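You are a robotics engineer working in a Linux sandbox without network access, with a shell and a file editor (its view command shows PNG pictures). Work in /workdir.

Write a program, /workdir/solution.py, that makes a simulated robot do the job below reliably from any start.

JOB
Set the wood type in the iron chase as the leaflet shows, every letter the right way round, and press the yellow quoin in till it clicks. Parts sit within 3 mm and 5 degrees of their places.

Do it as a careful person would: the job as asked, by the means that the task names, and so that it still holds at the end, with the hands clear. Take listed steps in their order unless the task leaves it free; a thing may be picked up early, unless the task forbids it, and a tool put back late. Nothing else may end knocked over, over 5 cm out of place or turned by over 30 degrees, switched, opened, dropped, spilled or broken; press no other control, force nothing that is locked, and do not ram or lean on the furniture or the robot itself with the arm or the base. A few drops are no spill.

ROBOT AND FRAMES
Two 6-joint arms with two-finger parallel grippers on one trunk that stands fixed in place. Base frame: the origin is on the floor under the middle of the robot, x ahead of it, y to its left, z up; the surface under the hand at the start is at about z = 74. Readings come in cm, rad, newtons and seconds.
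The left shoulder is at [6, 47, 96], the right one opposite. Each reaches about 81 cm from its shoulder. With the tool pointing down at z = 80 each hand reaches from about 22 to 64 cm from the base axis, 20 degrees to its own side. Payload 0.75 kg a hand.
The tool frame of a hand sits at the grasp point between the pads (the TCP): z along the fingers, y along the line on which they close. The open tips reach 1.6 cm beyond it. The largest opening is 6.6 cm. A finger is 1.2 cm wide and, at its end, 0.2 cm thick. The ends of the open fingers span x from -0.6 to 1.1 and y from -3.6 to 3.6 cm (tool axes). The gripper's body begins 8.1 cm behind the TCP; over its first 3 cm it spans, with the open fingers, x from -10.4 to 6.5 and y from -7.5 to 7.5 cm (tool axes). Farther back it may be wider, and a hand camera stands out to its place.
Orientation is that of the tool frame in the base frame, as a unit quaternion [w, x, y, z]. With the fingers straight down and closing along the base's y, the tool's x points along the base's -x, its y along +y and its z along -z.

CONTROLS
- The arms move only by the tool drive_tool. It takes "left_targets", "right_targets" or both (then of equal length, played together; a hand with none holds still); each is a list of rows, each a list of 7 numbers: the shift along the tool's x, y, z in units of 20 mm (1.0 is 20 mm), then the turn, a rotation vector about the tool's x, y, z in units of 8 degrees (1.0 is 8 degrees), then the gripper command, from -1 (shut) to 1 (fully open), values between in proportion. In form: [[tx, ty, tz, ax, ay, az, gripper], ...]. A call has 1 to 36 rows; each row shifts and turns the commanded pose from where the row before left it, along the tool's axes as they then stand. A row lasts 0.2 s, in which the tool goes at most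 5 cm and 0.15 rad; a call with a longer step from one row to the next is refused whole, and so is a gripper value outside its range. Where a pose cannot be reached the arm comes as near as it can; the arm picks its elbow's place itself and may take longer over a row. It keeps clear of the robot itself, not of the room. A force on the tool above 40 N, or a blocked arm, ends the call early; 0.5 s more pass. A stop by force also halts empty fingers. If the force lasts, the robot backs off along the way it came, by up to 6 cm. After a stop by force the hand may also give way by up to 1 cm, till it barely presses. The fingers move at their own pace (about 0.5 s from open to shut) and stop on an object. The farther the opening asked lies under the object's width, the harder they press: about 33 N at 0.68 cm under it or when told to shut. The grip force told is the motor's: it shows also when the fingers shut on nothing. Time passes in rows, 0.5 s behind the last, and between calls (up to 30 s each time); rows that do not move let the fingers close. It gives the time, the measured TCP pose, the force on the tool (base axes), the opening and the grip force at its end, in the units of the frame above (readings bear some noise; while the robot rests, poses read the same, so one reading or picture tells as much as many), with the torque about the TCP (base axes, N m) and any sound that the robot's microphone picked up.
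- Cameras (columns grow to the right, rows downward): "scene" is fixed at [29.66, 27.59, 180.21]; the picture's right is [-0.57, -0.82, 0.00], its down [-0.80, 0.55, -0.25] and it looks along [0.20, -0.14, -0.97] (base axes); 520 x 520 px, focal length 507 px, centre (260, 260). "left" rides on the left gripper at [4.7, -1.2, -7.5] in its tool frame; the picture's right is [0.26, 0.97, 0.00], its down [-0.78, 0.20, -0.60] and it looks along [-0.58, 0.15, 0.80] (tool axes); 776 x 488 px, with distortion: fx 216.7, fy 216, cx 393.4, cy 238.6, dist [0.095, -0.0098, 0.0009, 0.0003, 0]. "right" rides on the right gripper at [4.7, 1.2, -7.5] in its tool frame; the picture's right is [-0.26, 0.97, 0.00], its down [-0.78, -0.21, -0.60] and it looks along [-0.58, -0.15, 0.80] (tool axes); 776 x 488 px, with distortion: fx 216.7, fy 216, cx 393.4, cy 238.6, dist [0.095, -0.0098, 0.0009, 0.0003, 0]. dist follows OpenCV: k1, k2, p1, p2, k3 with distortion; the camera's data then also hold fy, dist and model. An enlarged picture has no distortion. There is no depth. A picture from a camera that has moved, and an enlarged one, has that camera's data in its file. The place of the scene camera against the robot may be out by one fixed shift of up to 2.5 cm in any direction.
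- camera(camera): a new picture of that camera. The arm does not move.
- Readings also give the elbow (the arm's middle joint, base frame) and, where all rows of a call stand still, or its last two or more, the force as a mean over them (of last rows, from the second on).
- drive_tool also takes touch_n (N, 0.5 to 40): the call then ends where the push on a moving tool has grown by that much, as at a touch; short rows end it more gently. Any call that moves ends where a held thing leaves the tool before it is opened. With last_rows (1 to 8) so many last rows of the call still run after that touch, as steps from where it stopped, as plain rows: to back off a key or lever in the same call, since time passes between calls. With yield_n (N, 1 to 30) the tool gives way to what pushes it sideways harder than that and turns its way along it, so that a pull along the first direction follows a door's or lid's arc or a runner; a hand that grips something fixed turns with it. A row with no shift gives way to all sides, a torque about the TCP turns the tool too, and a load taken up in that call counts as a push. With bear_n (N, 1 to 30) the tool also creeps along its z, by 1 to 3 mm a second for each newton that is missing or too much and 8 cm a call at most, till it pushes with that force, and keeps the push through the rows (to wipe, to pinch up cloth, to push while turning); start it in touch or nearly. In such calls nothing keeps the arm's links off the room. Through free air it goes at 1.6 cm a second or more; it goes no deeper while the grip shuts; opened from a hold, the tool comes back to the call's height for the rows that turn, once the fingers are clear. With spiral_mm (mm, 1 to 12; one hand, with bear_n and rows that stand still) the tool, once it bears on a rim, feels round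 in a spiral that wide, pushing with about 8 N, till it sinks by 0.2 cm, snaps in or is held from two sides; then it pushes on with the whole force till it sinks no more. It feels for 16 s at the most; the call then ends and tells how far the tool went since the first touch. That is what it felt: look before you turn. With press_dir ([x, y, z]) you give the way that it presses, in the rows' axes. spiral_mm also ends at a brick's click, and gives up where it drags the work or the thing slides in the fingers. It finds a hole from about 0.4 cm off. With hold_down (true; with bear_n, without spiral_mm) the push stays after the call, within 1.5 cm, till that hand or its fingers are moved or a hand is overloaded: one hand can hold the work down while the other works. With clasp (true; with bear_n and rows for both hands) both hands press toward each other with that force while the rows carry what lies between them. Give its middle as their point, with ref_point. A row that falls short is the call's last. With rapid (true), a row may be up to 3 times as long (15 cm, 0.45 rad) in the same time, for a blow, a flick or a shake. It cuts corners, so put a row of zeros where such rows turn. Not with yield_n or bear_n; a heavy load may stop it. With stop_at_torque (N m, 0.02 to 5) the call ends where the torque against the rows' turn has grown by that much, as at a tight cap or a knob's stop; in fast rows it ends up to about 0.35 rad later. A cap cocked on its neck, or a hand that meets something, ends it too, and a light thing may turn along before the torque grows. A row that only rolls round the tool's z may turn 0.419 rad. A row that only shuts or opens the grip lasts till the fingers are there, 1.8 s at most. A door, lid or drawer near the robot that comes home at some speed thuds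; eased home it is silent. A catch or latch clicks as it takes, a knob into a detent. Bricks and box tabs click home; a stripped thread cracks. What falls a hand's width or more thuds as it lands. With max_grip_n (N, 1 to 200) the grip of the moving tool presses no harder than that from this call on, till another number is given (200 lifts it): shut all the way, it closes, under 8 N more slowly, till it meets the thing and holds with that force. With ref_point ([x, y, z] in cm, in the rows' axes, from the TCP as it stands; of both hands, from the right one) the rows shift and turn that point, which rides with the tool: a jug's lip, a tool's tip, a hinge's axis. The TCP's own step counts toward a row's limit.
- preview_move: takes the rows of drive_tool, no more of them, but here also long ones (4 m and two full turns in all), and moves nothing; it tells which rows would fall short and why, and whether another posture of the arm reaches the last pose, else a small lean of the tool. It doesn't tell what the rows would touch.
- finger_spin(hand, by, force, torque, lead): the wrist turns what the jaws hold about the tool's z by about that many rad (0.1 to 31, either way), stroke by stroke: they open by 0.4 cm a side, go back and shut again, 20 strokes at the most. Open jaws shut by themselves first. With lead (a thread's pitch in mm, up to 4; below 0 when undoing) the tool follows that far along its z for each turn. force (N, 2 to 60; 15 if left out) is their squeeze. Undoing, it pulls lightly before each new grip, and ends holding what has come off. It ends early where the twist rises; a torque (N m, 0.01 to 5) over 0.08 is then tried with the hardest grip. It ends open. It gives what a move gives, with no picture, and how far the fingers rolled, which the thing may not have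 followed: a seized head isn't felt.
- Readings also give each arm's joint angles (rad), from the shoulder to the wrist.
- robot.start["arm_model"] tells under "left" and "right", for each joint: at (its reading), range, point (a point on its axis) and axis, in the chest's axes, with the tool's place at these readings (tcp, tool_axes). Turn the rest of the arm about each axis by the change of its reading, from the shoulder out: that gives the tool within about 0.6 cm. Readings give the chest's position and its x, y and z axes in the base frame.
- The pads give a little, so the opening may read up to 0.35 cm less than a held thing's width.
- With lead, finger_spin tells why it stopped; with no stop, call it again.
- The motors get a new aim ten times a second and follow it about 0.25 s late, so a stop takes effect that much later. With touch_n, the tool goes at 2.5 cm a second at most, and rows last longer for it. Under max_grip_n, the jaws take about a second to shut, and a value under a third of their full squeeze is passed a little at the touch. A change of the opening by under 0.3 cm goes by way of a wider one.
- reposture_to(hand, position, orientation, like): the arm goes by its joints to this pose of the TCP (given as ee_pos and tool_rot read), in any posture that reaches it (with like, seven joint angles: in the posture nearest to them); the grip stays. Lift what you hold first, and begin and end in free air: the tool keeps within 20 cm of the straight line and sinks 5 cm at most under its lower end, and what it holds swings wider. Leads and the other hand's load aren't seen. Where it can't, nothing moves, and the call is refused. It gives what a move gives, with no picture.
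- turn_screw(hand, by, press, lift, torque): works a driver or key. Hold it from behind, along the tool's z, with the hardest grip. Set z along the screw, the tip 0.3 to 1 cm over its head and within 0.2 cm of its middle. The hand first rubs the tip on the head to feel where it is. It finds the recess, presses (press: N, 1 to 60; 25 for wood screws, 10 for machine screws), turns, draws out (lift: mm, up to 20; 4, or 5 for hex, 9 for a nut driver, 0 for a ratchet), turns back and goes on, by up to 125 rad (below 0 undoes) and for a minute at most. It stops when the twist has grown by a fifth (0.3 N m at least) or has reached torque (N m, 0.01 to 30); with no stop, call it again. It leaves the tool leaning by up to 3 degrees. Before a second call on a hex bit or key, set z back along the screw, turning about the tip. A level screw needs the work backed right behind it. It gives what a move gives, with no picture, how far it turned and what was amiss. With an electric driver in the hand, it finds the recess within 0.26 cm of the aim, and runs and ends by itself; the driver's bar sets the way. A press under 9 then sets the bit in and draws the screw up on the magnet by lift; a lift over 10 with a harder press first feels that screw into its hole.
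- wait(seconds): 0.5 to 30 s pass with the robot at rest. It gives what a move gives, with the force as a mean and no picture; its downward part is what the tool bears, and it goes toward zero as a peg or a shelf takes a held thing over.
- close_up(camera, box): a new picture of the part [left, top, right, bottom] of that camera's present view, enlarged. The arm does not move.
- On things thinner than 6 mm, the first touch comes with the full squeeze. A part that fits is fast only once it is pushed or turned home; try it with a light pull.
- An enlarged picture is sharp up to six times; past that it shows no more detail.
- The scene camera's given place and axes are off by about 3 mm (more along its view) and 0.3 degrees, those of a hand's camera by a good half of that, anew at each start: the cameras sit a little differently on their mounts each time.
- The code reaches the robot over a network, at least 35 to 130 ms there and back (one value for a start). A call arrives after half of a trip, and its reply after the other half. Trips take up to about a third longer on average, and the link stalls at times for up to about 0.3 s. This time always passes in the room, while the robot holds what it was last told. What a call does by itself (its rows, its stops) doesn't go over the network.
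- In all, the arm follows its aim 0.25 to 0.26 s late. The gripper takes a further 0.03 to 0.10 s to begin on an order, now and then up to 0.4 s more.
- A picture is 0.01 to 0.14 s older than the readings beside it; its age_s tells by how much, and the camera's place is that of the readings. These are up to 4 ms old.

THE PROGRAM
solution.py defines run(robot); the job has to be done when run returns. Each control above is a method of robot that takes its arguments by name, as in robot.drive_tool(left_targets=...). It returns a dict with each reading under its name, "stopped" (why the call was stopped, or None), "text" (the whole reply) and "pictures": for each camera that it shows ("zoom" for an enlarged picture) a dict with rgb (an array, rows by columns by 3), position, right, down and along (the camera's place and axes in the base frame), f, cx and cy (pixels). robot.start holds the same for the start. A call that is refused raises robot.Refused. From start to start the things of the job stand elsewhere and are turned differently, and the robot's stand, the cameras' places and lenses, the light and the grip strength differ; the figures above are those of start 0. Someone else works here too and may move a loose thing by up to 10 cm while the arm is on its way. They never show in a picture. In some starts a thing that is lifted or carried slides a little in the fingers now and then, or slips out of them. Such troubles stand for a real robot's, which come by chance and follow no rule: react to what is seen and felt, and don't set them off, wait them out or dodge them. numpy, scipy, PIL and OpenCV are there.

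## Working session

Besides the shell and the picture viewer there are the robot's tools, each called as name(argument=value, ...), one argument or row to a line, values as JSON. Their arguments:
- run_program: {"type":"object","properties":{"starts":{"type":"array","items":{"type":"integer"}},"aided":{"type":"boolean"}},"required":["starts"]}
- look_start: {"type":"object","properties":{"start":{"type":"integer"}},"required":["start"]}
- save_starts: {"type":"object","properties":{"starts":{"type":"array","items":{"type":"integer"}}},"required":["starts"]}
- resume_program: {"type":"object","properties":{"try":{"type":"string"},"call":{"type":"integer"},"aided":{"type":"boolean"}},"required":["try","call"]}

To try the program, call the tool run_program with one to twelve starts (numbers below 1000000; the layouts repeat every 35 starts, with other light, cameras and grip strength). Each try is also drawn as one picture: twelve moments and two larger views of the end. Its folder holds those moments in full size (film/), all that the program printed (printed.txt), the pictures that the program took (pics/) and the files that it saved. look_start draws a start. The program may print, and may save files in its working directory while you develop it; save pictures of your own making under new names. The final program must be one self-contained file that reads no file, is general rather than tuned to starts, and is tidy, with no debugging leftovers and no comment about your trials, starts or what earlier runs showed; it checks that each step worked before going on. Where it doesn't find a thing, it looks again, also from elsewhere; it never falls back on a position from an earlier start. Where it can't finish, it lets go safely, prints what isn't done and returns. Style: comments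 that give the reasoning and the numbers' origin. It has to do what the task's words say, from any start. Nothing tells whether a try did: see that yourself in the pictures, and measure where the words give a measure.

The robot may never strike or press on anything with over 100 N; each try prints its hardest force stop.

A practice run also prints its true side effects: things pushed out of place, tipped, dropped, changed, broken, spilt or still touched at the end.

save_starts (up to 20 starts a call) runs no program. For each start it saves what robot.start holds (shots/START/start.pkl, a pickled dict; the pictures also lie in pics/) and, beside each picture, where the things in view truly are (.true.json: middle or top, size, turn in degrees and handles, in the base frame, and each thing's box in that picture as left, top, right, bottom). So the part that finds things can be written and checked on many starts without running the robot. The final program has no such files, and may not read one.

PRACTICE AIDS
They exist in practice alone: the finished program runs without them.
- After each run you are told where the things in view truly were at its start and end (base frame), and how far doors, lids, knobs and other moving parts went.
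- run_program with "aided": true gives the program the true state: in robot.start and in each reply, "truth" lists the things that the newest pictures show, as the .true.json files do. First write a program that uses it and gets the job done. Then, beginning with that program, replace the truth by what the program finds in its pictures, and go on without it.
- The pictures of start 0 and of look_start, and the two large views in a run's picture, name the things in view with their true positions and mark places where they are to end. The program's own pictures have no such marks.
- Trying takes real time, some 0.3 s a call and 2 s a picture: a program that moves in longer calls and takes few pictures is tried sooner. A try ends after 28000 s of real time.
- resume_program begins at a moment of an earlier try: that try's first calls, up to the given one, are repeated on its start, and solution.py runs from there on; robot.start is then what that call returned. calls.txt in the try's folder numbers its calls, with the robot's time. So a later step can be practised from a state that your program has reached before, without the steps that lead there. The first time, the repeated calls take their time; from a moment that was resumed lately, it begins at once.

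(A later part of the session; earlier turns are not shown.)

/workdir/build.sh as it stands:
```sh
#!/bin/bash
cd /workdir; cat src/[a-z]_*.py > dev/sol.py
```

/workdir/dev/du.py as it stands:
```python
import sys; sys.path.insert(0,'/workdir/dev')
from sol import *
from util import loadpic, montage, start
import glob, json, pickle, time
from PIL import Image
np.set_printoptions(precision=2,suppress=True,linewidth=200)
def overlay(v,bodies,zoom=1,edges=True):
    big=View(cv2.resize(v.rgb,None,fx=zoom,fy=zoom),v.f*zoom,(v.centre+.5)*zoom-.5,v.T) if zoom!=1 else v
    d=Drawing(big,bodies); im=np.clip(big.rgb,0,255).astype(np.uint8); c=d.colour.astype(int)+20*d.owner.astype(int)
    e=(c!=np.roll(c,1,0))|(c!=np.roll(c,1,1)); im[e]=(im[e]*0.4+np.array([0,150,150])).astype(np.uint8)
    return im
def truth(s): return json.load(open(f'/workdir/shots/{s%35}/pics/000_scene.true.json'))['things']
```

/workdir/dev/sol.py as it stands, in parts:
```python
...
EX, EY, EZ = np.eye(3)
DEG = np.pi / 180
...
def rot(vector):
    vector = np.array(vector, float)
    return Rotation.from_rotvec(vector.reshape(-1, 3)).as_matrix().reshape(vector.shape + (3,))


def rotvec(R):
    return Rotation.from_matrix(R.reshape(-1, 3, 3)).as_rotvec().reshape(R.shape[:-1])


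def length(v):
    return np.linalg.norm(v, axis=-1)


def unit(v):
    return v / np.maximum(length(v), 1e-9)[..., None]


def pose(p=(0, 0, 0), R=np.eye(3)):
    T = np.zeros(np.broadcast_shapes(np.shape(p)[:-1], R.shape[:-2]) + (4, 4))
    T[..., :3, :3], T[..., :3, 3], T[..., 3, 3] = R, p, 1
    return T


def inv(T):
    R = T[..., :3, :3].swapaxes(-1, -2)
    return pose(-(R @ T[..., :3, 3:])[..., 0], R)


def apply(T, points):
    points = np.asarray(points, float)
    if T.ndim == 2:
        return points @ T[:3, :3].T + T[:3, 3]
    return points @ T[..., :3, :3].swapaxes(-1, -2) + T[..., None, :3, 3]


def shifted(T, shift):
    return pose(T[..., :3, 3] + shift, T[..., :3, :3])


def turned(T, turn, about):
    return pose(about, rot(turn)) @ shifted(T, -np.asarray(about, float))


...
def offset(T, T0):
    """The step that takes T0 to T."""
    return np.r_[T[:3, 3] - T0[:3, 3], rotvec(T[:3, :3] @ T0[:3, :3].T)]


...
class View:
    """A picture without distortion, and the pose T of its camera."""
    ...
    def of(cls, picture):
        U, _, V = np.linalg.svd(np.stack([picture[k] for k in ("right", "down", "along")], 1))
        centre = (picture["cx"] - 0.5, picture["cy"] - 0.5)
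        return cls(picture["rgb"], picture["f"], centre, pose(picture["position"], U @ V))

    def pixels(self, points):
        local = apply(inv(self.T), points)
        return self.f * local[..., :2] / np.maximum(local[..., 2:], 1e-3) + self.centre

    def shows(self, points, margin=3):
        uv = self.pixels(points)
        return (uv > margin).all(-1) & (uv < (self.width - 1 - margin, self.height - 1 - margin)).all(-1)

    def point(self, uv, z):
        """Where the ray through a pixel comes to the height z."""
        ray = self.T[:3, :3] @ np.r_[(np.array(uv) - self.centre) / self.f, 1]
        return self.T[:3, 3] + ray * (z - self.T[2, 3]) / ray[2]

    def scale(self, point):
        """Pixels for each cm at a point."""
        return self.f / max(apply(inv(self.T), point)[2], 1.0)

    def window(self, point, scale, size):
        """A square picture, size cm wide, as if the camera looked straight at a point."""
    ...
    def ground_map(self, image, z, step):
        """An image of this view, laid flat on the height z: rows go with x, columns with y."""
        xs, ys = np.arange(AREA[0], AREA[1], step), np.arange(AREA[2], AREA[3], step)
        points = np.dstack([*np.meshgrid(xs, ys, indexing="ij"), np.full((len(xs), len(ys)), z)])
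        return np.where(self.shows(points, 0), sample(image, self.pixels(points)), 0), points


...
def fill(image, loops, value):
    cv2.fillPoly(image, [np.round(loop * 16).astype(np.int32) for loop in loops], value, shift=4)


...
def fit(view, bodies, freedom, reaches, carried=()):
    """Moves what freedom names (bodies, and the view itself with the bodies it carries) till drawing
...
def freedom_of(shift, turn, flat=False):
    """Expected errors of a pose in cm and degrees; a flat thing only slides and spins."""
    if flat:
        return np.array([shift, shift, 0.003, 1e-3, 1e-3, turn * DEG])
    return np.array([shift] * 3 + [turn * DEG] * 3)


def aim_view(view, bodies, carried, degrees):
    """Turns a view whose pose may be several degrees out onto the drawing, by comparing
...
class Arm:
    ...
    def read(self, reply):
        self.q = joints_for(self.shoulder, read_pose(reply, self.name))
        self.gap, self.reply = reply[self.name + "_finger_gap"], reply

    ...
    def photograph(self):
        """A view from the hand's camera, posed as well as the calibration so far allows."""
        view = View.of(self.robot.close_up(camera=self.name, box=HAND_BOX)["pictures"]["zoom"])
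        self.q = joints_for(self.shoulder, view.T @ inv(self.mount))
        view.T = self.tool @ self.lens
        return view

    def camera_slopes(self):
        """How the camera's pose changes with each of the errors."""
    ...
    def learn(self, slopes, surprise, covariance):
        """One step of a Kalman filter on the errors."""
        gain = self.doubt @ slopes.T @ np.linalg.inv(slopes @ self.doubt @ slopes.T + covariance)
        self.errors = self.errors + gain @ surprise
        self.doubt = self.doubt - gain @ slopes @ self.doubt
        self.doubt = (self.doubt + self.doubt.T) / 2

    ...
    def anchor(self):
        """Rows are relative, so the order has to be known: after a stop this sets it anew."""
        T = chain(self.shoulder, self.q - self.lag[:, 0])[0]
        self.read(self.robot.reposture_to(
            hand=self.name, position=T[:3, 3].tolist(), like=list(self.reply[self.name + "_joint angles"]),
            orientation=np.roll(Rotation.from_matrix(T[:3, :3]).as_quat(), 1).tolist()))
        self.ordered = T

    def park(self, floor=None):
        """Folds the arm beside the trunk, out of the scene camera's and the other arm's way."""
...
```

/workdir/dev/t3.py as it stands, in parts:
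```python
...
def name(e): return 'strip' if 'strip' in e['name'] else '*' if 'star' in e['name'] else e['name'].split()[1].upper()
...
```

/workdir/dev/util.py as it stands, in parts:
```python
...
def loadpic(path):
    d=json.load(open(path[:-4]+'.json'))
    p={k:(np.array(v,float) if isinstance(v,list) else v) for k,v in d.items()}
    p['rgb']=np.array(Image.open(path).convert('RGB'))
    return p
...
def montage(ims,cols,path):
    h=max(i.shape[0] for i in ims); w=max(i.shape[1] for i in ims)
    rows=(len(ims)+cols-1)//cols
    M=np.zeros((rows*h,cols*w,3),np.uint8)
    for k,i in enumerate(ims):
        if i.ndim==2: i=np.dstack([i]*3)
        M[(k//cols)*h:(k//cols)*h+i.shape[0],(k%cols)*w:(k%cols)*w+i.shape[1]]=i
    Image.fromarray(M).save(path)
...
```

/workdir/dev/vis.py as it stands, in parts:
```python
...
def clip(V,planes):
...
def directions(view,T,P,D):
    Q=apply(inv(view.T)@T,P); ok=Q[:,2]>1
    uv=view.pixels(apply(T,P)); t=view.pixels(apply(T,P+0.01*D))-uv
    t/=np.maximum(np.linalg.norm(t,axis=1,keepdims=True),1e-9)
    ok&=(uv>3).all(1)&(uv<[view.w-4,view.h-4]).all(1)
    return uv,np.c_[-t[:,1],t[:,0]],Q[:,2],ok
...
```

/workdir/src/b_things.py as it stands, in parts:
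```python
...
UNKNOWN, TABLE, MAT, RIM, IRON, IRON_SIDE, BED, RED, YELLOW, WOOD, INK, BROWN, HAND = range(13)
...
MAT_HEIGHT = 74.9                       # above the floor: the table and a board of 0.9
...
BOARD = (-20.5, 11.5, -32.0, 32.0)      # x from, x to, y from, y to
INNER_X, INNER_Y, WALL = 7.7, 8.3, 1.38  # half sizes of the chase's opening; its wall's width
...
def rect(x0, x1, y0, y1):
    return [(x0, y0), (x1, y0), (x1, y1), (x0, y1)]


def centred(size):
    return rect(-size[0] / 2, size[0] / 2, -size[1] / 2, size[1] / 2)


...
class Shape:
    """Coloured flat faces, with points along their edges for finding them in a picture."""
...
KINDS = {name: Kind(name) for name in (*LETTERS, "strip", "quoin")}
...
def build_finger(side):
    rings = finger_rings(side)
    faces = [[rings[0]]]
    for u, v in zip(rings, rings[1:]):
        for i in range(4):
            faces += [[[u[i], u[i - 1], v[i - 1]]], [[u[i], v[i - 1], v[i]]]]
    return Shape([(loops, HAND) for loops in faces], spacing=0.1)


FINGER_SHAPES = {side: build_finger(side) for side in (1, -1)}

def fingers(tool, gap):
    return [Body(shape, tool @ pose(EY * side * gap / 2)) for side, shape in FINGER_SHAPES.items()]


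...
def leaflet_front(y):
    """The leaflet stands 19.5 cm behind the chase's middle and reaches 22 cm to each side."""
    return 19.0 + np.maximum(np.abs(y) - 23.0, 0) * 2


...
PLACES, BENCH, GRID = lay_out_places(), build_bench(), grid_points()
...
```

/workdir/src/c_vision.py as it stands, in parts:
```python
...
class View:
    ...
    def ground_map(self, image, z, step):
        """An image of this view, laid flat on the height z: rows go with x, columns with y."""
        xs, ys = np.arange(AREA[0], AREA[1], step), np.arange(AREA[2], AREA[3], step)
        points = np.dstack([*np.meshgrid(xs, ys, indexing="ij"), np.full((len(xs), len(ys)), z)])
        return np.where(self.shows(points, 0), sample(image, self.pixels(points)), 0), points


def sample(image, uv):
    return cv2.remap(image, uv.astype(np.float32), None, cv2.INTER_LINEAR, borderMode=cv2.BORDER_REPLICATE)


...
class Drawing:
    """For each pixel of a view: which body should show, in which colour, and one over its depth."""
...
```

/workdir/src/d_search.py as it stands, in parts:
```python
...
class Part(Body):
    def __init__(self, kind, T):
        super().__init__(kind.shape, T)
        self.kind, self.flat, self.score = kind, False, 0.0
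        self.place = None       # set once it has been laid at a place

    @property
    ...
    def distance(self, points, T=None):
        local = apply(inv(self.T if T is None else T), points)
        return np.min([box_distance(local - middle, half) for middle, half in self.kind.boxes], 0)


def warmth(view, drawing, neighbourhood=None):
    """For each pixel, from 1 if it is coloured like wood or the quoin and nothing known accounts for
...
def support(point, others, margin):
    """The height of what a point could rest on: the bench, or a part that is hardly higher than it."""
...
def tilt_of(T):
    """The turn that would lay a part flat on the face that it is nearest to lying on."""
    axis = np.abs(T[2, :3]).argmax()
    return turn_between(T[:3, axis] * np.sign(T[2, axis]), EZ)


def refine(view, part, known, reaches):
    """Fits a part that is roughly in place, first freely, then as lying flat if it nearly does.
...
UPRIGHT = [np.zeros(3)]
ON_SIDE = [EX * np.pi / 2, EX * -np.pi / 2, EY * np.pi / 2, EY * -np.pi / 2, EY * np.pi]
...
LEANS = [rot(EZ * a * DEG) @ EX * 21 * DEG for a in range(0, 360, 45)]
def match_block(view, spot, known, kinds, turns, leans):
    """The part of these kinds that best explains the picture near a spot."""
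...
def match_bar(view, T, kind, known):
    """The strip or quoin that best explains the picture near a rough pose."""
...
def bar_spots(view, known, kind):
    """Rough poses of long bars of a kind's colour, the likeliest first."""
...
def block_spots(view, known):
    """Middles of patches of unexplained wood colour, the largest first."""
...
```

```bash
cd /workdir; cat > src/g_scene.py <<'E'

# ======================================================================================
# What is known of the bench, and how pictures keep it true.
# ======================================================================================

TILE = 28.0     # cm across an enlarged picture of the scene camera: about 18 pixels to the cm
SURE, LIKELY, DOUBTFUL = 0.75, 0.6, 0.42    # shares of matching edge points; a wrong letter gets 0.3 to 0.65


class Scene:
    def __init__(self, robot):
        self.robot, self.parts = robot, []
        self.eye = None         # the scene camera's pose
        self.stale = False      # whether something is known to have got away

    def bodies(self, *left_out):
        return [BENCH] + [part for part in self.parts if part not in left_out]

    def missing(self):
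        """The kinds of which fewer have been found than the leaflet lists."""
        return [kind for kind in KINDS.values() if self.surplus(kind) < 0]

    def surplus(self, kind):
        return sum(part.kind is kind for part in self.parts) - sum(place.kind is kind for place in PLACES)

    def forget(self, part):
        self.parts.remove(part)
        self.stale = True

    # ---- the scene camera ------------------------------------------------------------

    def enlarge(self, plain, point, width):
        """An enlarged picture, width cm across, about a point."""
        half = min(width * plain.scale(point), plain.width) / 2
        middle = np.clip(plain.pixels(point), half, np.array([plain.width, plain.height]) - half)
        box = [float(v) for v in (*(middle - half), *(middle + half))]
        view = View.of(self.robot.close_up(camera="scene", box=box)["pictures"]["zoom"])
        view.T = plain.T
        return view

    def find_chase(self):
        """Finds the green mat with the chase on it. Returns the pose of the robot's base, or None."""
        plain = View.of(self.robot.camera(camera="scene")["pictures"]["scene"])
        given, step = plain.T, 0.5
        plain.T = shifted(given, (-46, 0, -MAT_HEIGHT))     # the middle of the arms' reach
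        green, points = plain.ground_map(np.clip((np.median(plain.hue[..., 0]) - plain.hue[..., 0]) / 0.2, 0, 1), 0, step)
        best = (-np.inf, None)
        for angle in np.arange(-45, 46, 3) * DEG:
            kernel = np.zeros((181, 181), np.float32)
            for outline, value in ((rect(*np.add(BOARD, (-3, 3, -3, 3))), -1), (rect(*BOARD), 1),
                                   (centred((2 * (INNER_X + WALL), 2 * (INNER_Y + WALL))), -2)):
                fill(kernel, [(np.array(outline) @ rot(EZ * angle)[:2, :2].T)[:, ::-1] / step + 90], value)
            score = cv2.filter2D(np.float32(green), -1, kernel, borderType=cv2.BORDER_CONSTANT)
            if score.max() > best[0]:
                best = (score.max(), pose(points[np.unravel_index(score.argmax(), score.shape)], rot(EZ * angle)))
        plain.T = inv(best[1]) @ plain.T
        wide = self.enlarge(plain, np.array([-4.5, 0, 0]), 76)
        # Seen from a metre away, a slight tilt and a shift look alike, so the given tilt is kept.
        fit(wide, [BENCH], {wide: np.array([2, 2, 2, 0.005, 0.005, 0.04])}, (14, 10, 6))
        share = fit(wide, [BENCH], {wide: np.array([1, 1, 1, 0.005, 0.005, 0.02])}, (4, 3))[0].get(BENCH, (0, 0))[0]
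        if share < DOUBTFUL:
            return None
        self.eye = wide.T
        base = self.eye @ inv(given)
        heading = rot(EZ * rotvec(base[:3, :3])[2])
        chase = inv(base)[:3, 3] * (1, 1, 0) + EZ * MAT_HEIGHT
        return pose(-heading @ chase, heading)

    def survey(self):
        """With the arms parked: checks the known parts and seeks the others."""
        plain = View.of(self.robot.camera(camera="scene")["pictures"]["scene"])
        plain.T, tiles = self.eye, []
        wanted = [part.middle for part in self.parts] + block_spots(plain, self.bodies())

        def closer(point, radius):
            around = point + radius * np.vstack([np.eye(3)[:2], -np.eye(3)[:2]])
            around = np.vstack([around[plain.shows(around)], point])
            for tile in tiles:
                if tile.shows(around, 0).all():
                    return tile
            # A new picture leans toward the other things that are to be seen.
            near = np.array([p for p in wanted + [point] if length(p - point) < 0.7 * TILE])
            lean = near.mean(0) - point
            tiles.append(self.enlarge(plain, point + unit(lean) * min(length(lean), TILE / 2 - radius - 1), TILE))
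            return tiles[-1]

        for part in list(self.parts):
            radius = part.kind.half[1] + 2.5
            close, twin = closer(part.middle, radius).window(part.middle, 18, 2 * radius + 2), Part(part.kind, part.T)
            if refine(close, twin, self.bodies(part), (6, 4, 3)) < min(LIKELY, part.match - 0.25):
                self.parts.remove(part)
            elif length((twin.middle - part.middle)[:2]) > 0.3:
                part.T, part.flat = twin.T, twin.flat
        self.detect(plain, closer)
        self.stale = False

    def detect(self, view, closer, carried=()):
        """Adds the parts that a view shows. closer gives the best picture of a point."""
        def known():
            return self.bodies() + list(carried)

        def admit(part, least):
            if part is None or min(part.match, part.purity) < least:
                return
            if any(other.distance(part.middle) < 0.3 for other in self.parts):
                return
            self.parts.append(part)
            if self.surplus(part.kind) > 0:
                self.parts.remove(min((p for p in self.parts if p.kind is part.kind), key=lambda p: p.match))

        for kind in self.missing():
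            for T in bar_spots(view, known(), kind) if kind.long else ():
                if self.surplus(kind) < 0:
                    admit(match_bar(closer(T[:3, 3], 10.5), T, kind, known()), 0.55)
        # First all letters compete for each spot. What is left over must be one of those still missing,
        # in poor light or on its side.
        for first in (True, False):
            tried = []
            while True:
                kinds = [kind for kind in (KINDS.values() if first else self.missing()) if not kind.long]
                spots = [spot for spot in block_spots(view, known()) if all(length(spot - old) > 1 for old in tried)]
                if not spots or len(tried) > 60 or all(kind.long for kind in self.missing()):
                    break
                for spot in spots:
                    tried.append(spot)
                    if all(length((spot - part.middle)[:2]) > 1.5 for part in self.parts):
                        admit(self.identify(closer(spot, 4.5), spot, known(), kinds, not first),
                              LIKELY if first else DOUBTFUL)
                        if not first:
                            break

    @staticmethod
    def identify(view, spot, known, kinds, any_face):
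        best = None
        for turns, leans in [(UPRIGHT, UPRIGHT), (UPRIGHT, LEANS)] + [(ON_SIDE, UPRIGHT)] * any_face:
            if best is None or min(best.match, best.purity) < 0.8:
                part = match_block(view, spot, known, kinds, turns, leans)
                best = part if best is None or part is not None and part.score > best.score else best
        return best

    # ---- the hands' cameras ----------------------------------------------------------

    def look(self, arm, *subjects):
        """Takes a picture from a hand. It improves the arm's calibration and the poses of the parts
        nearby, of its load and of subjects, which may have moved more than others.
        Returns the view, the bodies of the hand, and whether the bench was recognised."""
        view, slopes = arm.photograph(), arm.camera_slopes()
        expected, spread = view.T, np.sqrt(np.diag(slopes @ arm.doubt @ slopes.T))
        hand = fingers(arm.tool, arm.gap)
        if arm.load is not None:
            arm.load.T = arm.tool @ arm.seat
        carried = hand + [arm.load] * (arm.load is not None)
        standing = self.bodies(arm.load)
        near = [part for part in standing[1:] if length(part.middle - view.T[:3, 3]) < 26 + part.kind.half[1]
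                and view.shows(apply(part.T, part.kind.corners)).sum() > 4]
        # How far off the drawing may lie, as an angle.
        blur = spread[3:].max() + spread[:3].max() / view.T[2, 3]
        if blur > 1.5 * DEG:
            aim_view(view, standing, carried, min(2.5 * blur / DEG, 14))
        before = [part.T for part in near]
        freedom = {view: 3 * spread + freedom_of(0.1, 0.4), **{part: freedom_of(0.1, 1.5, part.flat) for part in near}}
        reaches = (24, 16, 10, 5, 3) if blur > 1.5 * DEG else (12, 6, 3) if blur > 0.4 * DEG else (6, 3)
        matches, covariances = fit(view, standing + carried, freedom, reaches, carried)
        share, count = matches.get(BENCH, (0, 0))
        recognised = share > LIKELY and count > 50
        if recognised:
            arm.learn(slopes, offset(view.T, expected), 4 * covariances[view] + np.diag(freedom_of(0.02, 0.07) ** 2))
        for part, T in zip(near, before):
            if matches.get(part, (0, 0))[0] < LIKELY:
                part.T = T
        view.T, hand = arm.tool @ arm.lens, fingers(arm.tool, arm.gap)
        if arm.load is not None:
            arm.load.T = arm.tool @ arm.seat
            self.follow_load(view, arm, standing + hand)
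        for part in near + [part for part in subjects if part not in near]:
            share, count = matches.get(part, (0, 0))
            if part in subjects or recognised and count > 40 and share < LIKELY:
                self.follow_part(view, part, self.bodies(part) + hand, part in subjects)
        return view, hand, recognised

    @staticmethod
    def refit(view, part, others):
        """Fits a part in all its freedom, with a wider search if it isn't found at once."""
        start, best = part.T, (-1, 0, part.T)
        for reaches, freedom in (((8, 5, 3), (0.2, 4)), ((30, 20, 12, 6, 3), (0.5, 12))):
            part.T = start
            found = fit(view, others + [part], {part: freedom_of(*freedom)}, reaches)[0].get(part, (0, 0))
            best = max(best, (*found, part.T), key=lambda result: result[0])
            if best[0] > SURE:
                break
        part.T = best[2] if best[0] > DOUBTFUL else start
        return best[:2]

    def follow_load(self, view, arm, others):
        arm.load.seen = self.refit(view, arm.load, others)[0]
        arm.seat = inv(arm.tool) @ arm.load.T

    def follow_part(self, view, part, others, needed):
        """Fits a part that lies somewhere, and forgets it if it should show but doesn't."""
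        part.seen, count = self.refit(view, part, others)
        if part.seen > DOUBTFUL:
            parts = [body for body in others if isinstance(body, Part)]
            level = turned(part.T, tilt_of(part.T), part.middle)
            bottom = apply(level, part.kind.corners)[:, 2].min()
            hover = bottom - support(np.r_[part.middle[:2], bottom], parts, -0.3)
            part.flat = length(tilt_of(part.T)) < (1.5 if part.kind.long else 4) * DEG and abs(hover) < 0.3
            if part.flat:
                part.T = shifted(level, -hover * EZ)
                fit(view, others + [part], {part: freedom_of(0.2, 3, True)}, (5, 3))
        elif needed or count > 60 and part.seen < 0.3:
            self.forget(part)

    def find_fingers(self, arm, view, hand):
        """Teaches an empty arm where its camera sits, from where its fingers show."""
        before = [finger.T for finger in hand]
        freedom = {finger: freedom_of(0.3, 0.01) for finger in hand}
        matches = fit(view, self.bodies() + hand, freedom, (14, 8, 5, 3))[0]
        if all(matches.get(finger, (0, 0))[0] > LIKELY for finger in hand):
            shift = np.mean([(inv(T) @ finger.T)[:3, 3] for finger, T in zip(hand, before)], 0)
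            arm.learn(np.eye(24)[18:21], -shift, 0.05 ** 2 * np.eye(3))
E
python3 - <<'E'
def sub(f,a,b):
    s=open(f).read(); assert s.count(a)==1,(f,a,s.count(a)); open(f,'w').write(s.replace(a,b))
sub('/workdir/src/d_search.py','''        self.kind, self.flat, self.score = kind, False, 0.0
        self.place = None       # set once it has been laid at a place
''','''        self.kind, self.flat = kind, False
        # The shares of its edges and of its colour that matched when it was found, what that was worth
        # against other readings of the picture, and the share of edges at the last close look.
        self.match = self.purity = self.score = self.seen = 0.0
''')
sub('/workdir/src/b_things.py','''    for u, v in zip(rings, rings[1:]):
        for i in range(4):
            faces += [[[u[i], u[i - 1], v[i - 1]]], [[u[i], v[i - 1], v[i]]]]
    return Shape([(loops, HAND) for loops in faces], spacing=0.1)''','''    for u, v in zip(rings, rings[1:]):
        faces += [[[u[i], u[i - 1], v[i - 1], v[i]]] for i in range(4)]
    shape = Shape([(loops, HAND) for loops in faces], spacing=0.07)
    # Only the ends are known well enough to be sought in a picture.
    end = shape.points[:, 2] > -1.2
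    shape.points, shape.directions, shape.faces = shape.points[end], shape.directions[end], shape.faces[end]
    return shape''')
E
cat > dev/hooks.py <<'E'
from du import *
import sol, os
T0=time.time()
LOG=open('log.txt','w',buffering=1) if '/runs/' in os.getcwd() else sys.stdout
def log(*a): print('%4.0f'%(time.time()-T0),*a,file=LOG)
N=[0]
def wrap(cls,name,after=None,before=None):
    f=getattr(cls,name); static=isinstance(cls.__dict__.get(name),staticmethod)
    def g(*a,**k):
        if before: before(*a,**k)
        r=f(*a,**k)
        if after: after(r,*a,**k)
        return r
    setattr(cls,name,staticmethod(g) if static else g)
def ps(p): return '%s(%.2f %.2f %.2f y%.1f t%.1f%s)'%(p.kind.name[:2],*p.middle,np.arctan2(p.T[1,0],p.T[0,0])/DEG,np.arccos(np.clip(p.T[2,2],-1,1))/DEG,'' if p.flat else '~')
def after_look(r,S,arm,*subj):
    v,hand,ok=r; N[0]+=1
    sl=arm.camera_slopes(); sp=np.sqrt(np.diag(sl@arm.doubt@sl.T))
    d=offset(v.T,arm._exp)
    log('look',N[0],arm.name[0],'ok' if ok else 'NO','%.2f/%d'%tuple(LAST[0]),'corr',d[:3],d[3:]/DEG,'sd %.2f %.2f'%(sp[:3].max(),sp[3:].max()/DEG),*['%s %.2f%s'%(ps(p),p.seen,'' if p in S.parts else ' LOST') for p in list(subj)+[arm.load]*(arm.load is not None)])
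    os.makedirs('ov',exist_ok=True); Image.fromarray(overlay(v,S.bodies()+hand)).save('ov/%03d.jpg'%N[0],quality=80)
def after_photo(v,arm): arm._exp=v.T.copy()
LAST=[(0,0)]
_fit=sol.fit
def fit2(view,bodies,freedom,reaches,carried=()):
    r=_fit(view,bodies,freedom,reaches,carried)
    if view in freedom: LAST[0]=r[0].get(BENCH,(0,0))
    return r
sol.fit=fit2
wrap(Scene,'look',after_look); wrap(Arm,'photograph',after_photo)
wrap(Scene,'find_chase',lambda r,S:log('chase',None if r is None else (inv(r)[:3,3],rotvec(r[:3,:3])/DEG),LAST[0]))
wrap(Scene,'survey',lambda r,S:log('survey',len(S.parts),'missing',[k.name for k in S.missing()],' '.join('%s:%d/%d'%(ps(p),p.match*100,p.purity*100) for p in S.parts)))
wrap(Scene,'forget',lambda r,S,p:log('FORGET',ps(p),p.seen))
wrap(Scene,'find_fingers',lambda r,S,a,v,h:log('fingers',a.errors[18:21]))
E
cat > dev/x2.py <<'E'
from hooks import *
def run(robot):
    arms=[Arm(robot,'left'),Arm(robot,'right')]; S=Scene(robot)
    for a in arms: a.anchor(); a.park()
    base=S.find_chase(); S.survey()
    pickle.dump((base,S.eye,[(p.kind.name,p.T,p.flat) for p in S.parts]),open('scene.pkl','wb'))
    print(len(S.parts),[k.name for k in S.missing()])
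E
cat > solution.py <<'E'
import sys; sys.path.insert(0,'/workdir/dev')
import os; os.environ['OMP_NUM_THREADS']='1'
import x2
def run(robot): x2.run(robot)
E
./build.sh; python3 -c "
import sys; sys.path.insert(0,'dev'); import x2"
```

```text
(no output)
```

run_program(
  starts=[0,4,7],
)

```text
start 0: the program ran to its end; ended at 20 s after 20 calls; force stops 0; side effects: none; picture: runs/012_start0/film.png
truly, at the start (base frame, cm): letter m block middle [51.3, -5.3, 76.1], turned -65.0 degrees; letter e block middle [69.0, -11.8, 75.2], turned 88.0 degrees; letter r block middle [61.6, 27.0, 76.1], turned -8.0 degrees; letter r block middle [41.3, -14.6, 76.1], turned 131.0 degrees; letter y block middle [66.3, 43.0, 75.2], turned 89.0 degrees; spacing strip middle [48.4, 39.1, 75.5], turned 160.0 degrees; star ornament middle [48.1, -15.0, 76.1], turned -151.0 degrees; letter a block middle [47.6, -28.7, 75.2], turned 155.0 degrees; letter n block middle [66.7, -17.0, 75.6], turned 71.0 degrees; letter d block middle [41.6, 48.3, 75.2], turned 156.0 degrees; star ornament middle [66.7, 19.6, 75.2], turned 88.0 degrees; spacing strip middle [36.5, -11.0, 75.5], turned -90.0 degrees; letter b block middle [41.6, -5.4, 76.1], turned 49.0 degrees; letter r block middle [55.7, -30.8, 75.2], turned 57.0 degrees; letter i block middle [37.7, 30.0, 76.1], turned -169.0 degrees; letter g block middle [32.6, 49.9, 75.2], turned 139.0 degrees
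truly, at the end (base frame, cm): letter m block middle [51.3, -5.3, 76.1], turned -65.0 degrees; letter e block middle [69.0, -11.8, 75.2], turned 88.0 degrees; letter r block middle [61.6, 27.0, 76.1], turned -8.0 degrees; letter r block middle [41.3, -14.6, 76.1], turned 131.0 degrees; letter y block middle [66.3, 43.0, 75.2], turned 89.0 degrees; spacing strip middle [48.4, 39.1, 75.5], turned 160.0 degrees; star ornament middle [48.1, -15.0, 76.1], turned -151.0 degrees; letter a block middle [47.6, -28.7, 75.2], turned 155.0 degrees; letter n block middle [66.7, -17.0, 75.6], turned 71.0 degrees; letter d block middle [41.6, 48.3, 75.2], turned 156.0 degrees; star ornament middle [66.7, 19.6, 75.2], turned 88.0 degrees; spacing strip middle [36.5, -11.0, 75.5], turned -90.0 degrees; letter b block middle [41.6, -5.4, 76.1], turned 49.0 degrees; letter r block middle [55.7, -30.8, 75.2], turned 57.0 degrees; letter i block middle [37.7, 30.0, 76.1], turned -169.0 degrees; letter g block middle [32.6, 49.9, 75.2], turned 139.0 degrees
19 []

start 4: the program ran to its end; ended at 17 s after 19 calls; force stops 0; side effects: none; picture: runs/012_start4/film.png
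truly, at the start (base frame, cm): letter m block middle [57.3, -9.6, 76.1], turned 153.0 degrees; letter e block middle [44.4, 19.3, 76.1], turned 44.0 degrees; letter r block middle [46.1, 33.4, 76.1], turned -37.0 degrees; letter r block middle [63.0, 3.5, 75.2], turned 162.0 degrees; letter y block middle [63.1, 20.8, 75.2], turned 84.0 degrees; spacing strip middle [57.8, 36.8, 75.5], turned -168.0 degrees; star ornament middle [53.2, -27.3, 75.9], turned 152.0 degrees; letter a block middle [63.0, -19.5, 75.2], turned -96.0 degrees; letter n block middle [36.6, -7.6, 76.1], turned -77.0 degrees; letter d block middle [56.8, 18.4, 76.1], turned -87.0 degrees; star ornament middle [29.6, 31.2, 76.1], turned 4.0 degrees; spacing strip middle [34.4, -33.0, 74.6], turned -157.0 degrees; letter b block middle [35.6, 22.4, 76.1], turned 43.0 degrees; letter r block middle [31.8, -16.9, 76.1], turned -30.0 degrees; letter i block middle [61.6, 25.4, 74.8], turned -140.0 degrees; letter g block middle [29.8, 22.6, 76.1], turned -90.0 degrees
truly, at the end (base frame, cm): letter m block middle [57.3, -9.6, 76.1], turned 153.0 degrees; letter e block middle [44.4, 19.3, 76.1], turned 44.0 degrees; letter r block middle [46.1, 33.4, 76.1], turned -37.0 degrees; letter r block middle [63.0, 3.5, 75.2], turned 162.0 degrees; letter y block middle [63.1, 20.8, 75.2], turned 84.0 degrees; spacing strip middle [57.8, 36.8, 75.5], turned -168.0 degrees; star ornament middle [53.2, -27.3, 75.9], turned 152.0 degrees; letter a block middle [63.0, -19.5, 75.2], turned -96.0 degrees; letter n block middle [36.6, -7.6, 76.1], turned -77.0 degrees; letter d block middle [56.8, 18.4, 76.1], turned -87.0 degrees; star ornament middle [29.6, 31.2, 76.1], turned 4.0 degrees; spacing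 strip middle [34.4, -33.0, 74.6], turned -157.0 degrees; letter b block middle [35.6, 22.4, 76.1], turned 43.0 degrees; letter r block middle [31.8, -16.9, 76.1], turned -30.0 degrees; letter i block middle [61.6, 25.4, 74.8], turned -140.0 degrees; letter g block middle [29.8, 22.6, 76.1], turned -90.0 degrees
19 []

start 7: the program ran to its end; ended at 16 s after 16 calls; force stops 0; side effects: none; picture: runs/012_start7/film.png
truly, at the start (base frame, cm): letter m block middle [38.8, -5.7, 76.1], turned -16.0 degrees; letter e block middle [34.4, -18.5, 75.6], turned -19.0 degrees; letter r block middle [35.2, 44.6, 76.1], turned 67.0 degrees; letter r block middle [31.5, -6.1, 76.1], turned -80.0 degrees; letter y block middle [33.2, 31.1, 76.1], turned 13.0 degrees; spacing strip middle [26.5, 37.0, 75.5], turned -90.0 degrees; star ornament middle [32.1, -10.9, 76.1], turned 4.0 degrees; letter a block middle [34.1, -24.4, 75.2], turned -13.0 degrees; letter n block middle [51.5, -22.0, 75.2], turned -18.0 degrees; letter d block middle [58.5, 8.9, 75.2], turned -55.0 degrees; star ornament middle [58.0, 22.4, 75.2], turned 117.0 degrees; spacing strip middle [26.5, -6.0, 75.5], turned -90.0 degrees; letter b block middle [50.0, 45.3, 76.1], turned 120.0 degrees; letter r block middle [56.3, 1.8, 75.6], turned 74.0 degrees; letter i block middle [34.6, 39.5, 76.1], turned -134.0 degrees; letter g block middle [51.6, 55.8, 75.2], turned 120.0 degrees
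truly, at the end (base frame, cm): letter m block middle [38.8, -5.7, 76.1], turned -16.0 degrees; letter e block middle [34.4, -18.5, 75.6], turned -19.0 degrees; letter r block middle [35.2, 44.6, 76.1], turned 67.0 degrees; letter r block middle [31.5, -6.1, 76.1], turned -80.0 degrees; letter y block middle [33.2, 31.1, 76.1], turned 13.0 degrees; spacing strip middle [26.5, 37.0, 75.5], turned -90.0 degrees; star ornament middle [32.1, -10.9, 76.1], turned 4.0 degrees; letter a block middle [34.1, -24.4, 75.2], turned -13.0 degrees; letter n block middle [51.5, -22.0, 75.2], turned -18.0 degrees; letter d block middle [58.5, 8.9, 75.2], turned -55.0 degrees; star ornament middle [58.0, 22.4, 75.2], turned 117.0 degrees; spacing strip middle [26.5, -6.0, 75.5], turned -90.0 degrees; letter b block middle [50.0, 45.3, 76.1], turned 120.0 degrees; letter r block middle [56.3, 1.8, 75.6], turned 74.0 degrees; letter i block middle [34.6, 39.5, 76.1], turned -134.0 degrees; letter g block middle [51.6, 55.8, 75.2], turned 120.0 degrees
19 []
```

```bash
cd /workdir; cat runs/012_*/log.txt; cat > dev/v3.py <<'E'
from du import *
ims=[]
for d in sorted(glob.glob('runs/012_*')):
    base,eye,L=pickle.load(open(d+'/scene.pkl','rb'))
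    v=View.of(loadpic(sorted(glob.glob(d+'/pics/*scene.png'))[-1])); v.T=eye
    im=overlay(v,[BENCH]+[Part(KINDS[k],T) for k,T,_ in L],zoom=1)
    ys=np.arange(-30,30,.3); uv=v.pixels(np.c_[leaflet_front(ys),ys,0*ys-.9])
    for u in uv: cv2.circle(im,tuple(np.int32(u)),0,(255,0,0))
    ims.append(im)
montage(ims,3,'pics/a.png')
E
python3 dev/v3.py
```

```text
   5 chase (array([52.56,  9.24, 74.9 ]), array([0.  , 0.  , 0.16])) (np.float64(0.9307387862796834), 1516)
  26 survey 19 missing [] st(-4.65 28.66 0.58 y69.9 t0.0):99/87 st(-16.54 -21.52 0.57 y0.1 t0.0):100/95 qu(-14.33 -3.69 0.55 y5.0 t0.0):91/98 A(-5.38 -39.31 0.10 y-114.7 t0.0):83/87 N(13.73 -27.53 0.53 y160.9 t16.2~):86/92 Y(13.33 32.56 0.10 y178.5 t0.0):89/90 R(2.67 -41.39 0.10 y146.7 t0.0):81/81 *(-4.91 -25.54 1.00 y29.0 t0.0):97/91 M(-1.71 -15.83 1.00 y25.1 t0.0):82/93 E(16.05 -22.36 0.10 y178.0 t0.0):90/81 R(8.64 16.53 1.00 y81.8 t0.0):87/91 *(13.79 9.15 0.10 y-2.8 t0.0):94/89 R(-11.72 -25.14 1.00 y-139.4 t0.0):78/81 H(-8.81 -31.86 1.00 y19.4 t0.0):80/87 T(-4.72 15.83 1.00 y-27.1 t0.0):94/83 G(-20.46 39.48 0.10 y-130.9 t0.0):90/73 B(-11.42 -15.92 1.00 y139.2 t0.0):87/84 D(-11.42 37.92 0.10 y-113.6 t0.0):95/80 I(24.53 -9.69 0.40 y79.5 t180.0):44/57
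   5 chase (array([46.15,  5.36, 74.9 ]), array([ 0.  ,  0.  , -0.21])) (np.float64(0.9107806691449815), 1614)
  26 survey 19 missing [] st(-13.65 -38.55 -0.32 y112.6 t0.0):97/90 st(9.85 31.40 0.58 y102.1 t0.0):99/91 qu(-16.54 -0.04 0.55 y0.0 t0.0):92/93 Y(15.11 15.34 0.10 y174.1 t0.0):84/90 A(15.00 -25.00 0.10 y-6.5 t0.0):88/91 M(9.31 -15.12 1.00 y-116.7 t0.0):86/91 T(-13.63 38.83 0.10 y-45.8 t0.0):83/89 D(8.83 12.95 1.00 y3.0 t0.0):85/90 R(-1.90 27.97 1.00 y53.3 t0.0):83/91 *(-18.45 25.72 1.00 y4.3 t0.0):96/97 E(-3.60 13.82 1.00 y134.4 t0.0):87/89 H(-0.72 -24.54 1.00 y138.9 t0.0):81/88 B(-12.42 16.91 1.00 y133.8 t0.0):79/87 G(-18.25 17.11 1.00 y0.6 t0.0):81/89 *(5.22 -32.74 0.87 y58.8 t21.4~):99/88 N(-11.43 -13.14 1.00 y13.0 t0.0):94/85 I(24.37 -17.87 -0.10 y92.9 t90.0):57/70 R(23.16 -14.83 0.40 y-174.2 t180.0):59/60 R(15.06 -1.95 0.10 y-107.4 t0.0):91/86
   5 chase (array([44.3 , 17.21, 74.9 ]), array([ 0.  ,  0.  , -0.07])) (np.float64(0.9326599326599326), 1485)
  21 survey 19 missing [] st(-16.56 -21.52 0.58 y0.1 t0.0):97/82 st(-16.55 21.54 0.57 y-0.1 t0.0):99/80 qu(-16.54 0.03 0.55 y0.0 t0.0):87/92 M(-4.20 -21.24 1.00 y73.8 t0.0):94/87 A(-8.88 -39.95 0.10 y76.6 t0.0):93/85 *(-10.92 -26.44 1.00 y4.4 t0.0):91/88 H(3.61 -29.37 1.00 y24.2 t0.0):92/91 N(8.54 -37.56 0.10 y72.2 t0.0):89/82 G(8.65 40.40 0.10 y-150.4 t0.0):95/93 D(15.54 -6.63 0.10 y-145.1 t0.0):70/79 E(-8.66 -33.98 0.59 y70.9 t18.1~):83/84 B(7.04 29.87 1.00 y-150.6 t0.0):94/83 *(15.05 6.86 0.10 y27.2 t0.0):89/86 T(10.24 23.55 1.00 y-104.8 t0.0):91/84 Y(-9.78 15.67 1.20 y103.6 t7.7~):82/94 R(-11.53 -21.63 1.00 y9.4 t0.0):90/83 R(-7.81 29.17 1.00 y157.1 t0.0):85/81 I(-8.42 24.07 1.00 y136.0 t0.0):85/82 R(13.26 -13.70 0.61 y164.8 t19.9~):87/93
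```

View /workdir/pics/a.png

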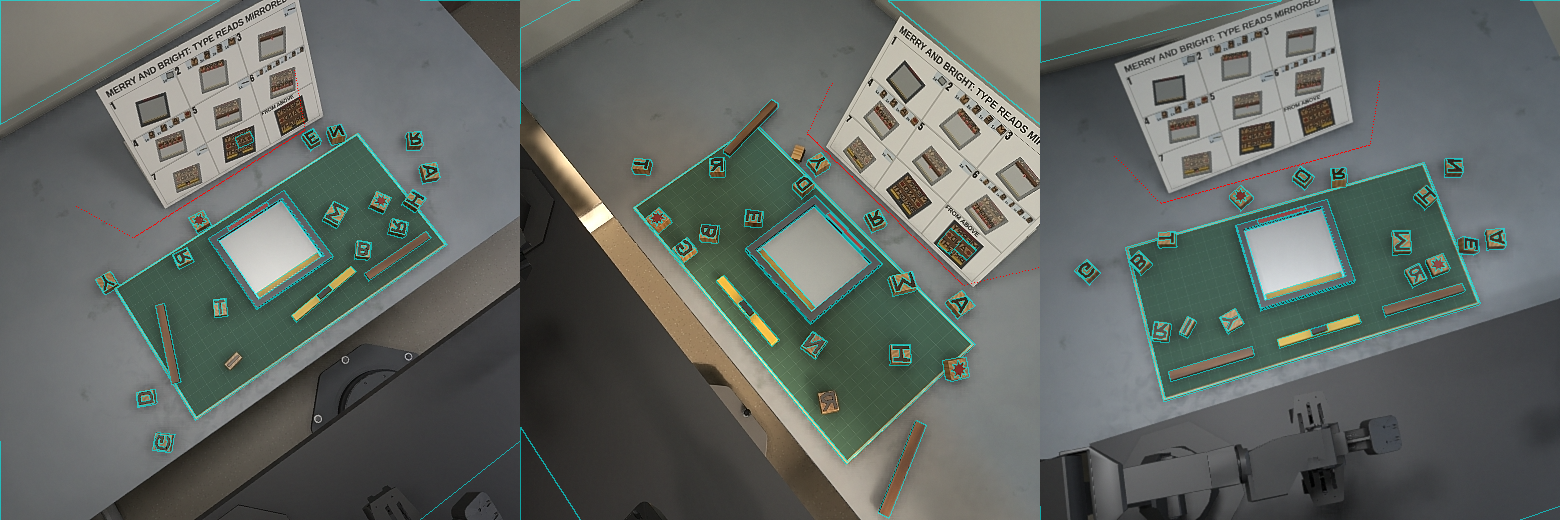

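```bash
cd /workdir; python3 - <<'E'
def sub(f,a,b):
    s=open(f).read(); assert s.count(a)==1,(f,a,s.count(a)); open(f,'w').write(s.replace(a,b))
sub('src/c_vision.py','''        return np.where(self.shows(points, 0), sample(image, self.pixels(points)), 0), points''','''        use = self.shows(points, 0) & (points[..., 0] < leaflet_front(points[..., 1]) + 0.5)
        return np.where(use, sample(image, self.pixels(points)), 0), points''')
sub('src/g_scene.py','''            if any(other.distance(part.middle) < 0.3 for other in self.parts):
                return
''','''            if any(other.distance(part.middle) < 0.3 for other in self.parts):
                return
            if part.middle[0] > leaflet_front(part.middle[1]) + 0.5:
                return
''')
E
cat > dev/fake.py <<'E'
from hooks import *
class Fake:
    """replays scene pictures of a run: zooms are pieced together from the recorded ones"""
    def __init__(s,d,lo=0,hi=None,which=-1):
        sc=[f for f in sorted(glob.glob(d+'/pics/*scene.png')) if hi is None or int(f.split('/')[-1][:3])<=hi]
        s.plain=loadpic(sc[which]); s.n=0
        s.tiles=[q for f in sorted(glob.glob(d+'/pics/*zoom.png')) if lo<=int(f.split('/')[-1][:3])<=(hi or 9999) for q in [loadpic(f)] if q['position'][2]>140]
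        s.tiles.sort(key=lambda q:q['f'])
    def camera(s,camera): return {'pictures':{'scene':s.plain}}
    def close_up(s,camera,box):
        s.n+=1; k=520/(box[2]-box[0]); P=dict(s.plain); P['f']=s.plain['f']*k; P['cx']=(s.plain['cx']-box[0])*k; P['cy']=(s.plain['cy']-box[1])*k
        v=View.of(P); rays=np.dstack([*np.meshgrid((np.arange(520)-v.centre[0])/v.f,(np.arange(520)-v.centre[1])/v.f),np.ones((520,520))]); W=apply(v.T,rays*100)
        out=None
        for q in [s.plain]+s.tiles:
            u=View.of(q); im=sample(u.rgb,u.pixels(W)); out=im if out is None else np.where(u.shows(W,0)[...,None],im,out)
        P['rgb']=np.uint8(np.clip(out,0,255)); return {'pictures':{'zoom':P}}
if __name__=='__main__':
    for d in sys.argv[1:]:
        R=Fake(d); S=Scene(R); S.find_chase(); log0=[]
        S.survey(); print(R.n)
E
./build.sh; export OMP_NUM_THREADS=1; python3 dev/fake.py runs/012_start0 runs/012_start4 | sed -E 's/\([^)]*(t[0-9.]+~?)\)/\1/g; s/t0\.0//g'
```

```text
   1 chase (array([52.55,  9.25, 74.9 ]), array([0.  , 0.  , 0.16])) (np.float64(0.9559500328731098), 1521)
  20 survey 18 missing ['I'] st:95/86 st:99/93 qu:91/98 A:85/87 Nt15.7~:85/91 Y:85/93 *:96/91 R:84/81 M:77/91 E:91/84 R:89/89 *:93/89 R:78/83 H:80/88 T:95/86 G:91/77 B:87/81 D:95/86
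12
  22 chase (array([46.14,  5.35, 74.9 ]), array([ 0.  ,  0.  , -0.21])) (np.float64(0.932149651236525), 1577)
  39 survey 18 missing ['R'] st:93/90 st:99/91 qu:89/95 Y:82/91 A:90/90 M:85/92 T:83/89 D:88/89 R:83/90 *:96/96 E:92/89 H:82/88 B:81/86 G:82/91 *t21.4~:99/89 N:92/81 R:88/87 It90.0:91/94
11
```

```bash
cd /workdir; cat > dev/v4.py <<'E'
from fake import *
ims=[]
for d,spot in (('runs/012_start0',(-15.3,19.6,1)),('runs/012_start4',(-16.2,-22.3,1))):
    R=Fake(d); S=Scene(R); S.find_chase(); plain=View.of(R.plain); plain.T=S.eye; spot=np.array(spot)
    print([tuple(np.round(p[:2],1)) for p in block_spots(plain,[BENCH]) if length(p-spot)<4])
    v=S.enlarge(plain,spot,28); c=v.window(spot,30,12); w=warmth(c,Drawing(c,[BENCH]))
    ims+=[np.uint8(c.rgb),np.uint8(127+127*w)]
    c=plain.window(spot,30,12); pw=View(np.dstack([warmth(plain,Drawing(plain,[BENCH]),round(12*plain.scale(np.zeros(3))))*127+127]*3),plain.f,plain.centre,plain.T).window(spot,30,12); ims.append(np.uint8(pw.rgb))
    p=S.identify(v,spot,[BENCH],[k for k in KINDS.values() if not k.long],False); print(p and (ps(p),p.match,p.purity))
    print(c.hue[180,180],c.hue[60,60])
montage(ims,3,'pics/a.png')
E
OMP_NUM_THREADS=1 python3 dev/v4.py
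```

```text
   1 chase (array([52.55,  9.25, 74.9 ]), array([0.  , 0.  , 0.16])) (np.float64(0.9559500328731098), 1521)
[(np.float64(-15.2), np.float64(19.5))]
None
[0.08 0.09 0.97] [-0.29  0.16  0.93]
   4 chase (array([46.14,  5.35, 74.9 ]), array([ 0.  ,  0.  , -0.21])) (np.float64(0.932149651236525), 1577)
[(np.float64(-17.0), np.float64(-23.2))]
None
[0.07 0.09 0.93] [-0.23  0.25  0.93]
```

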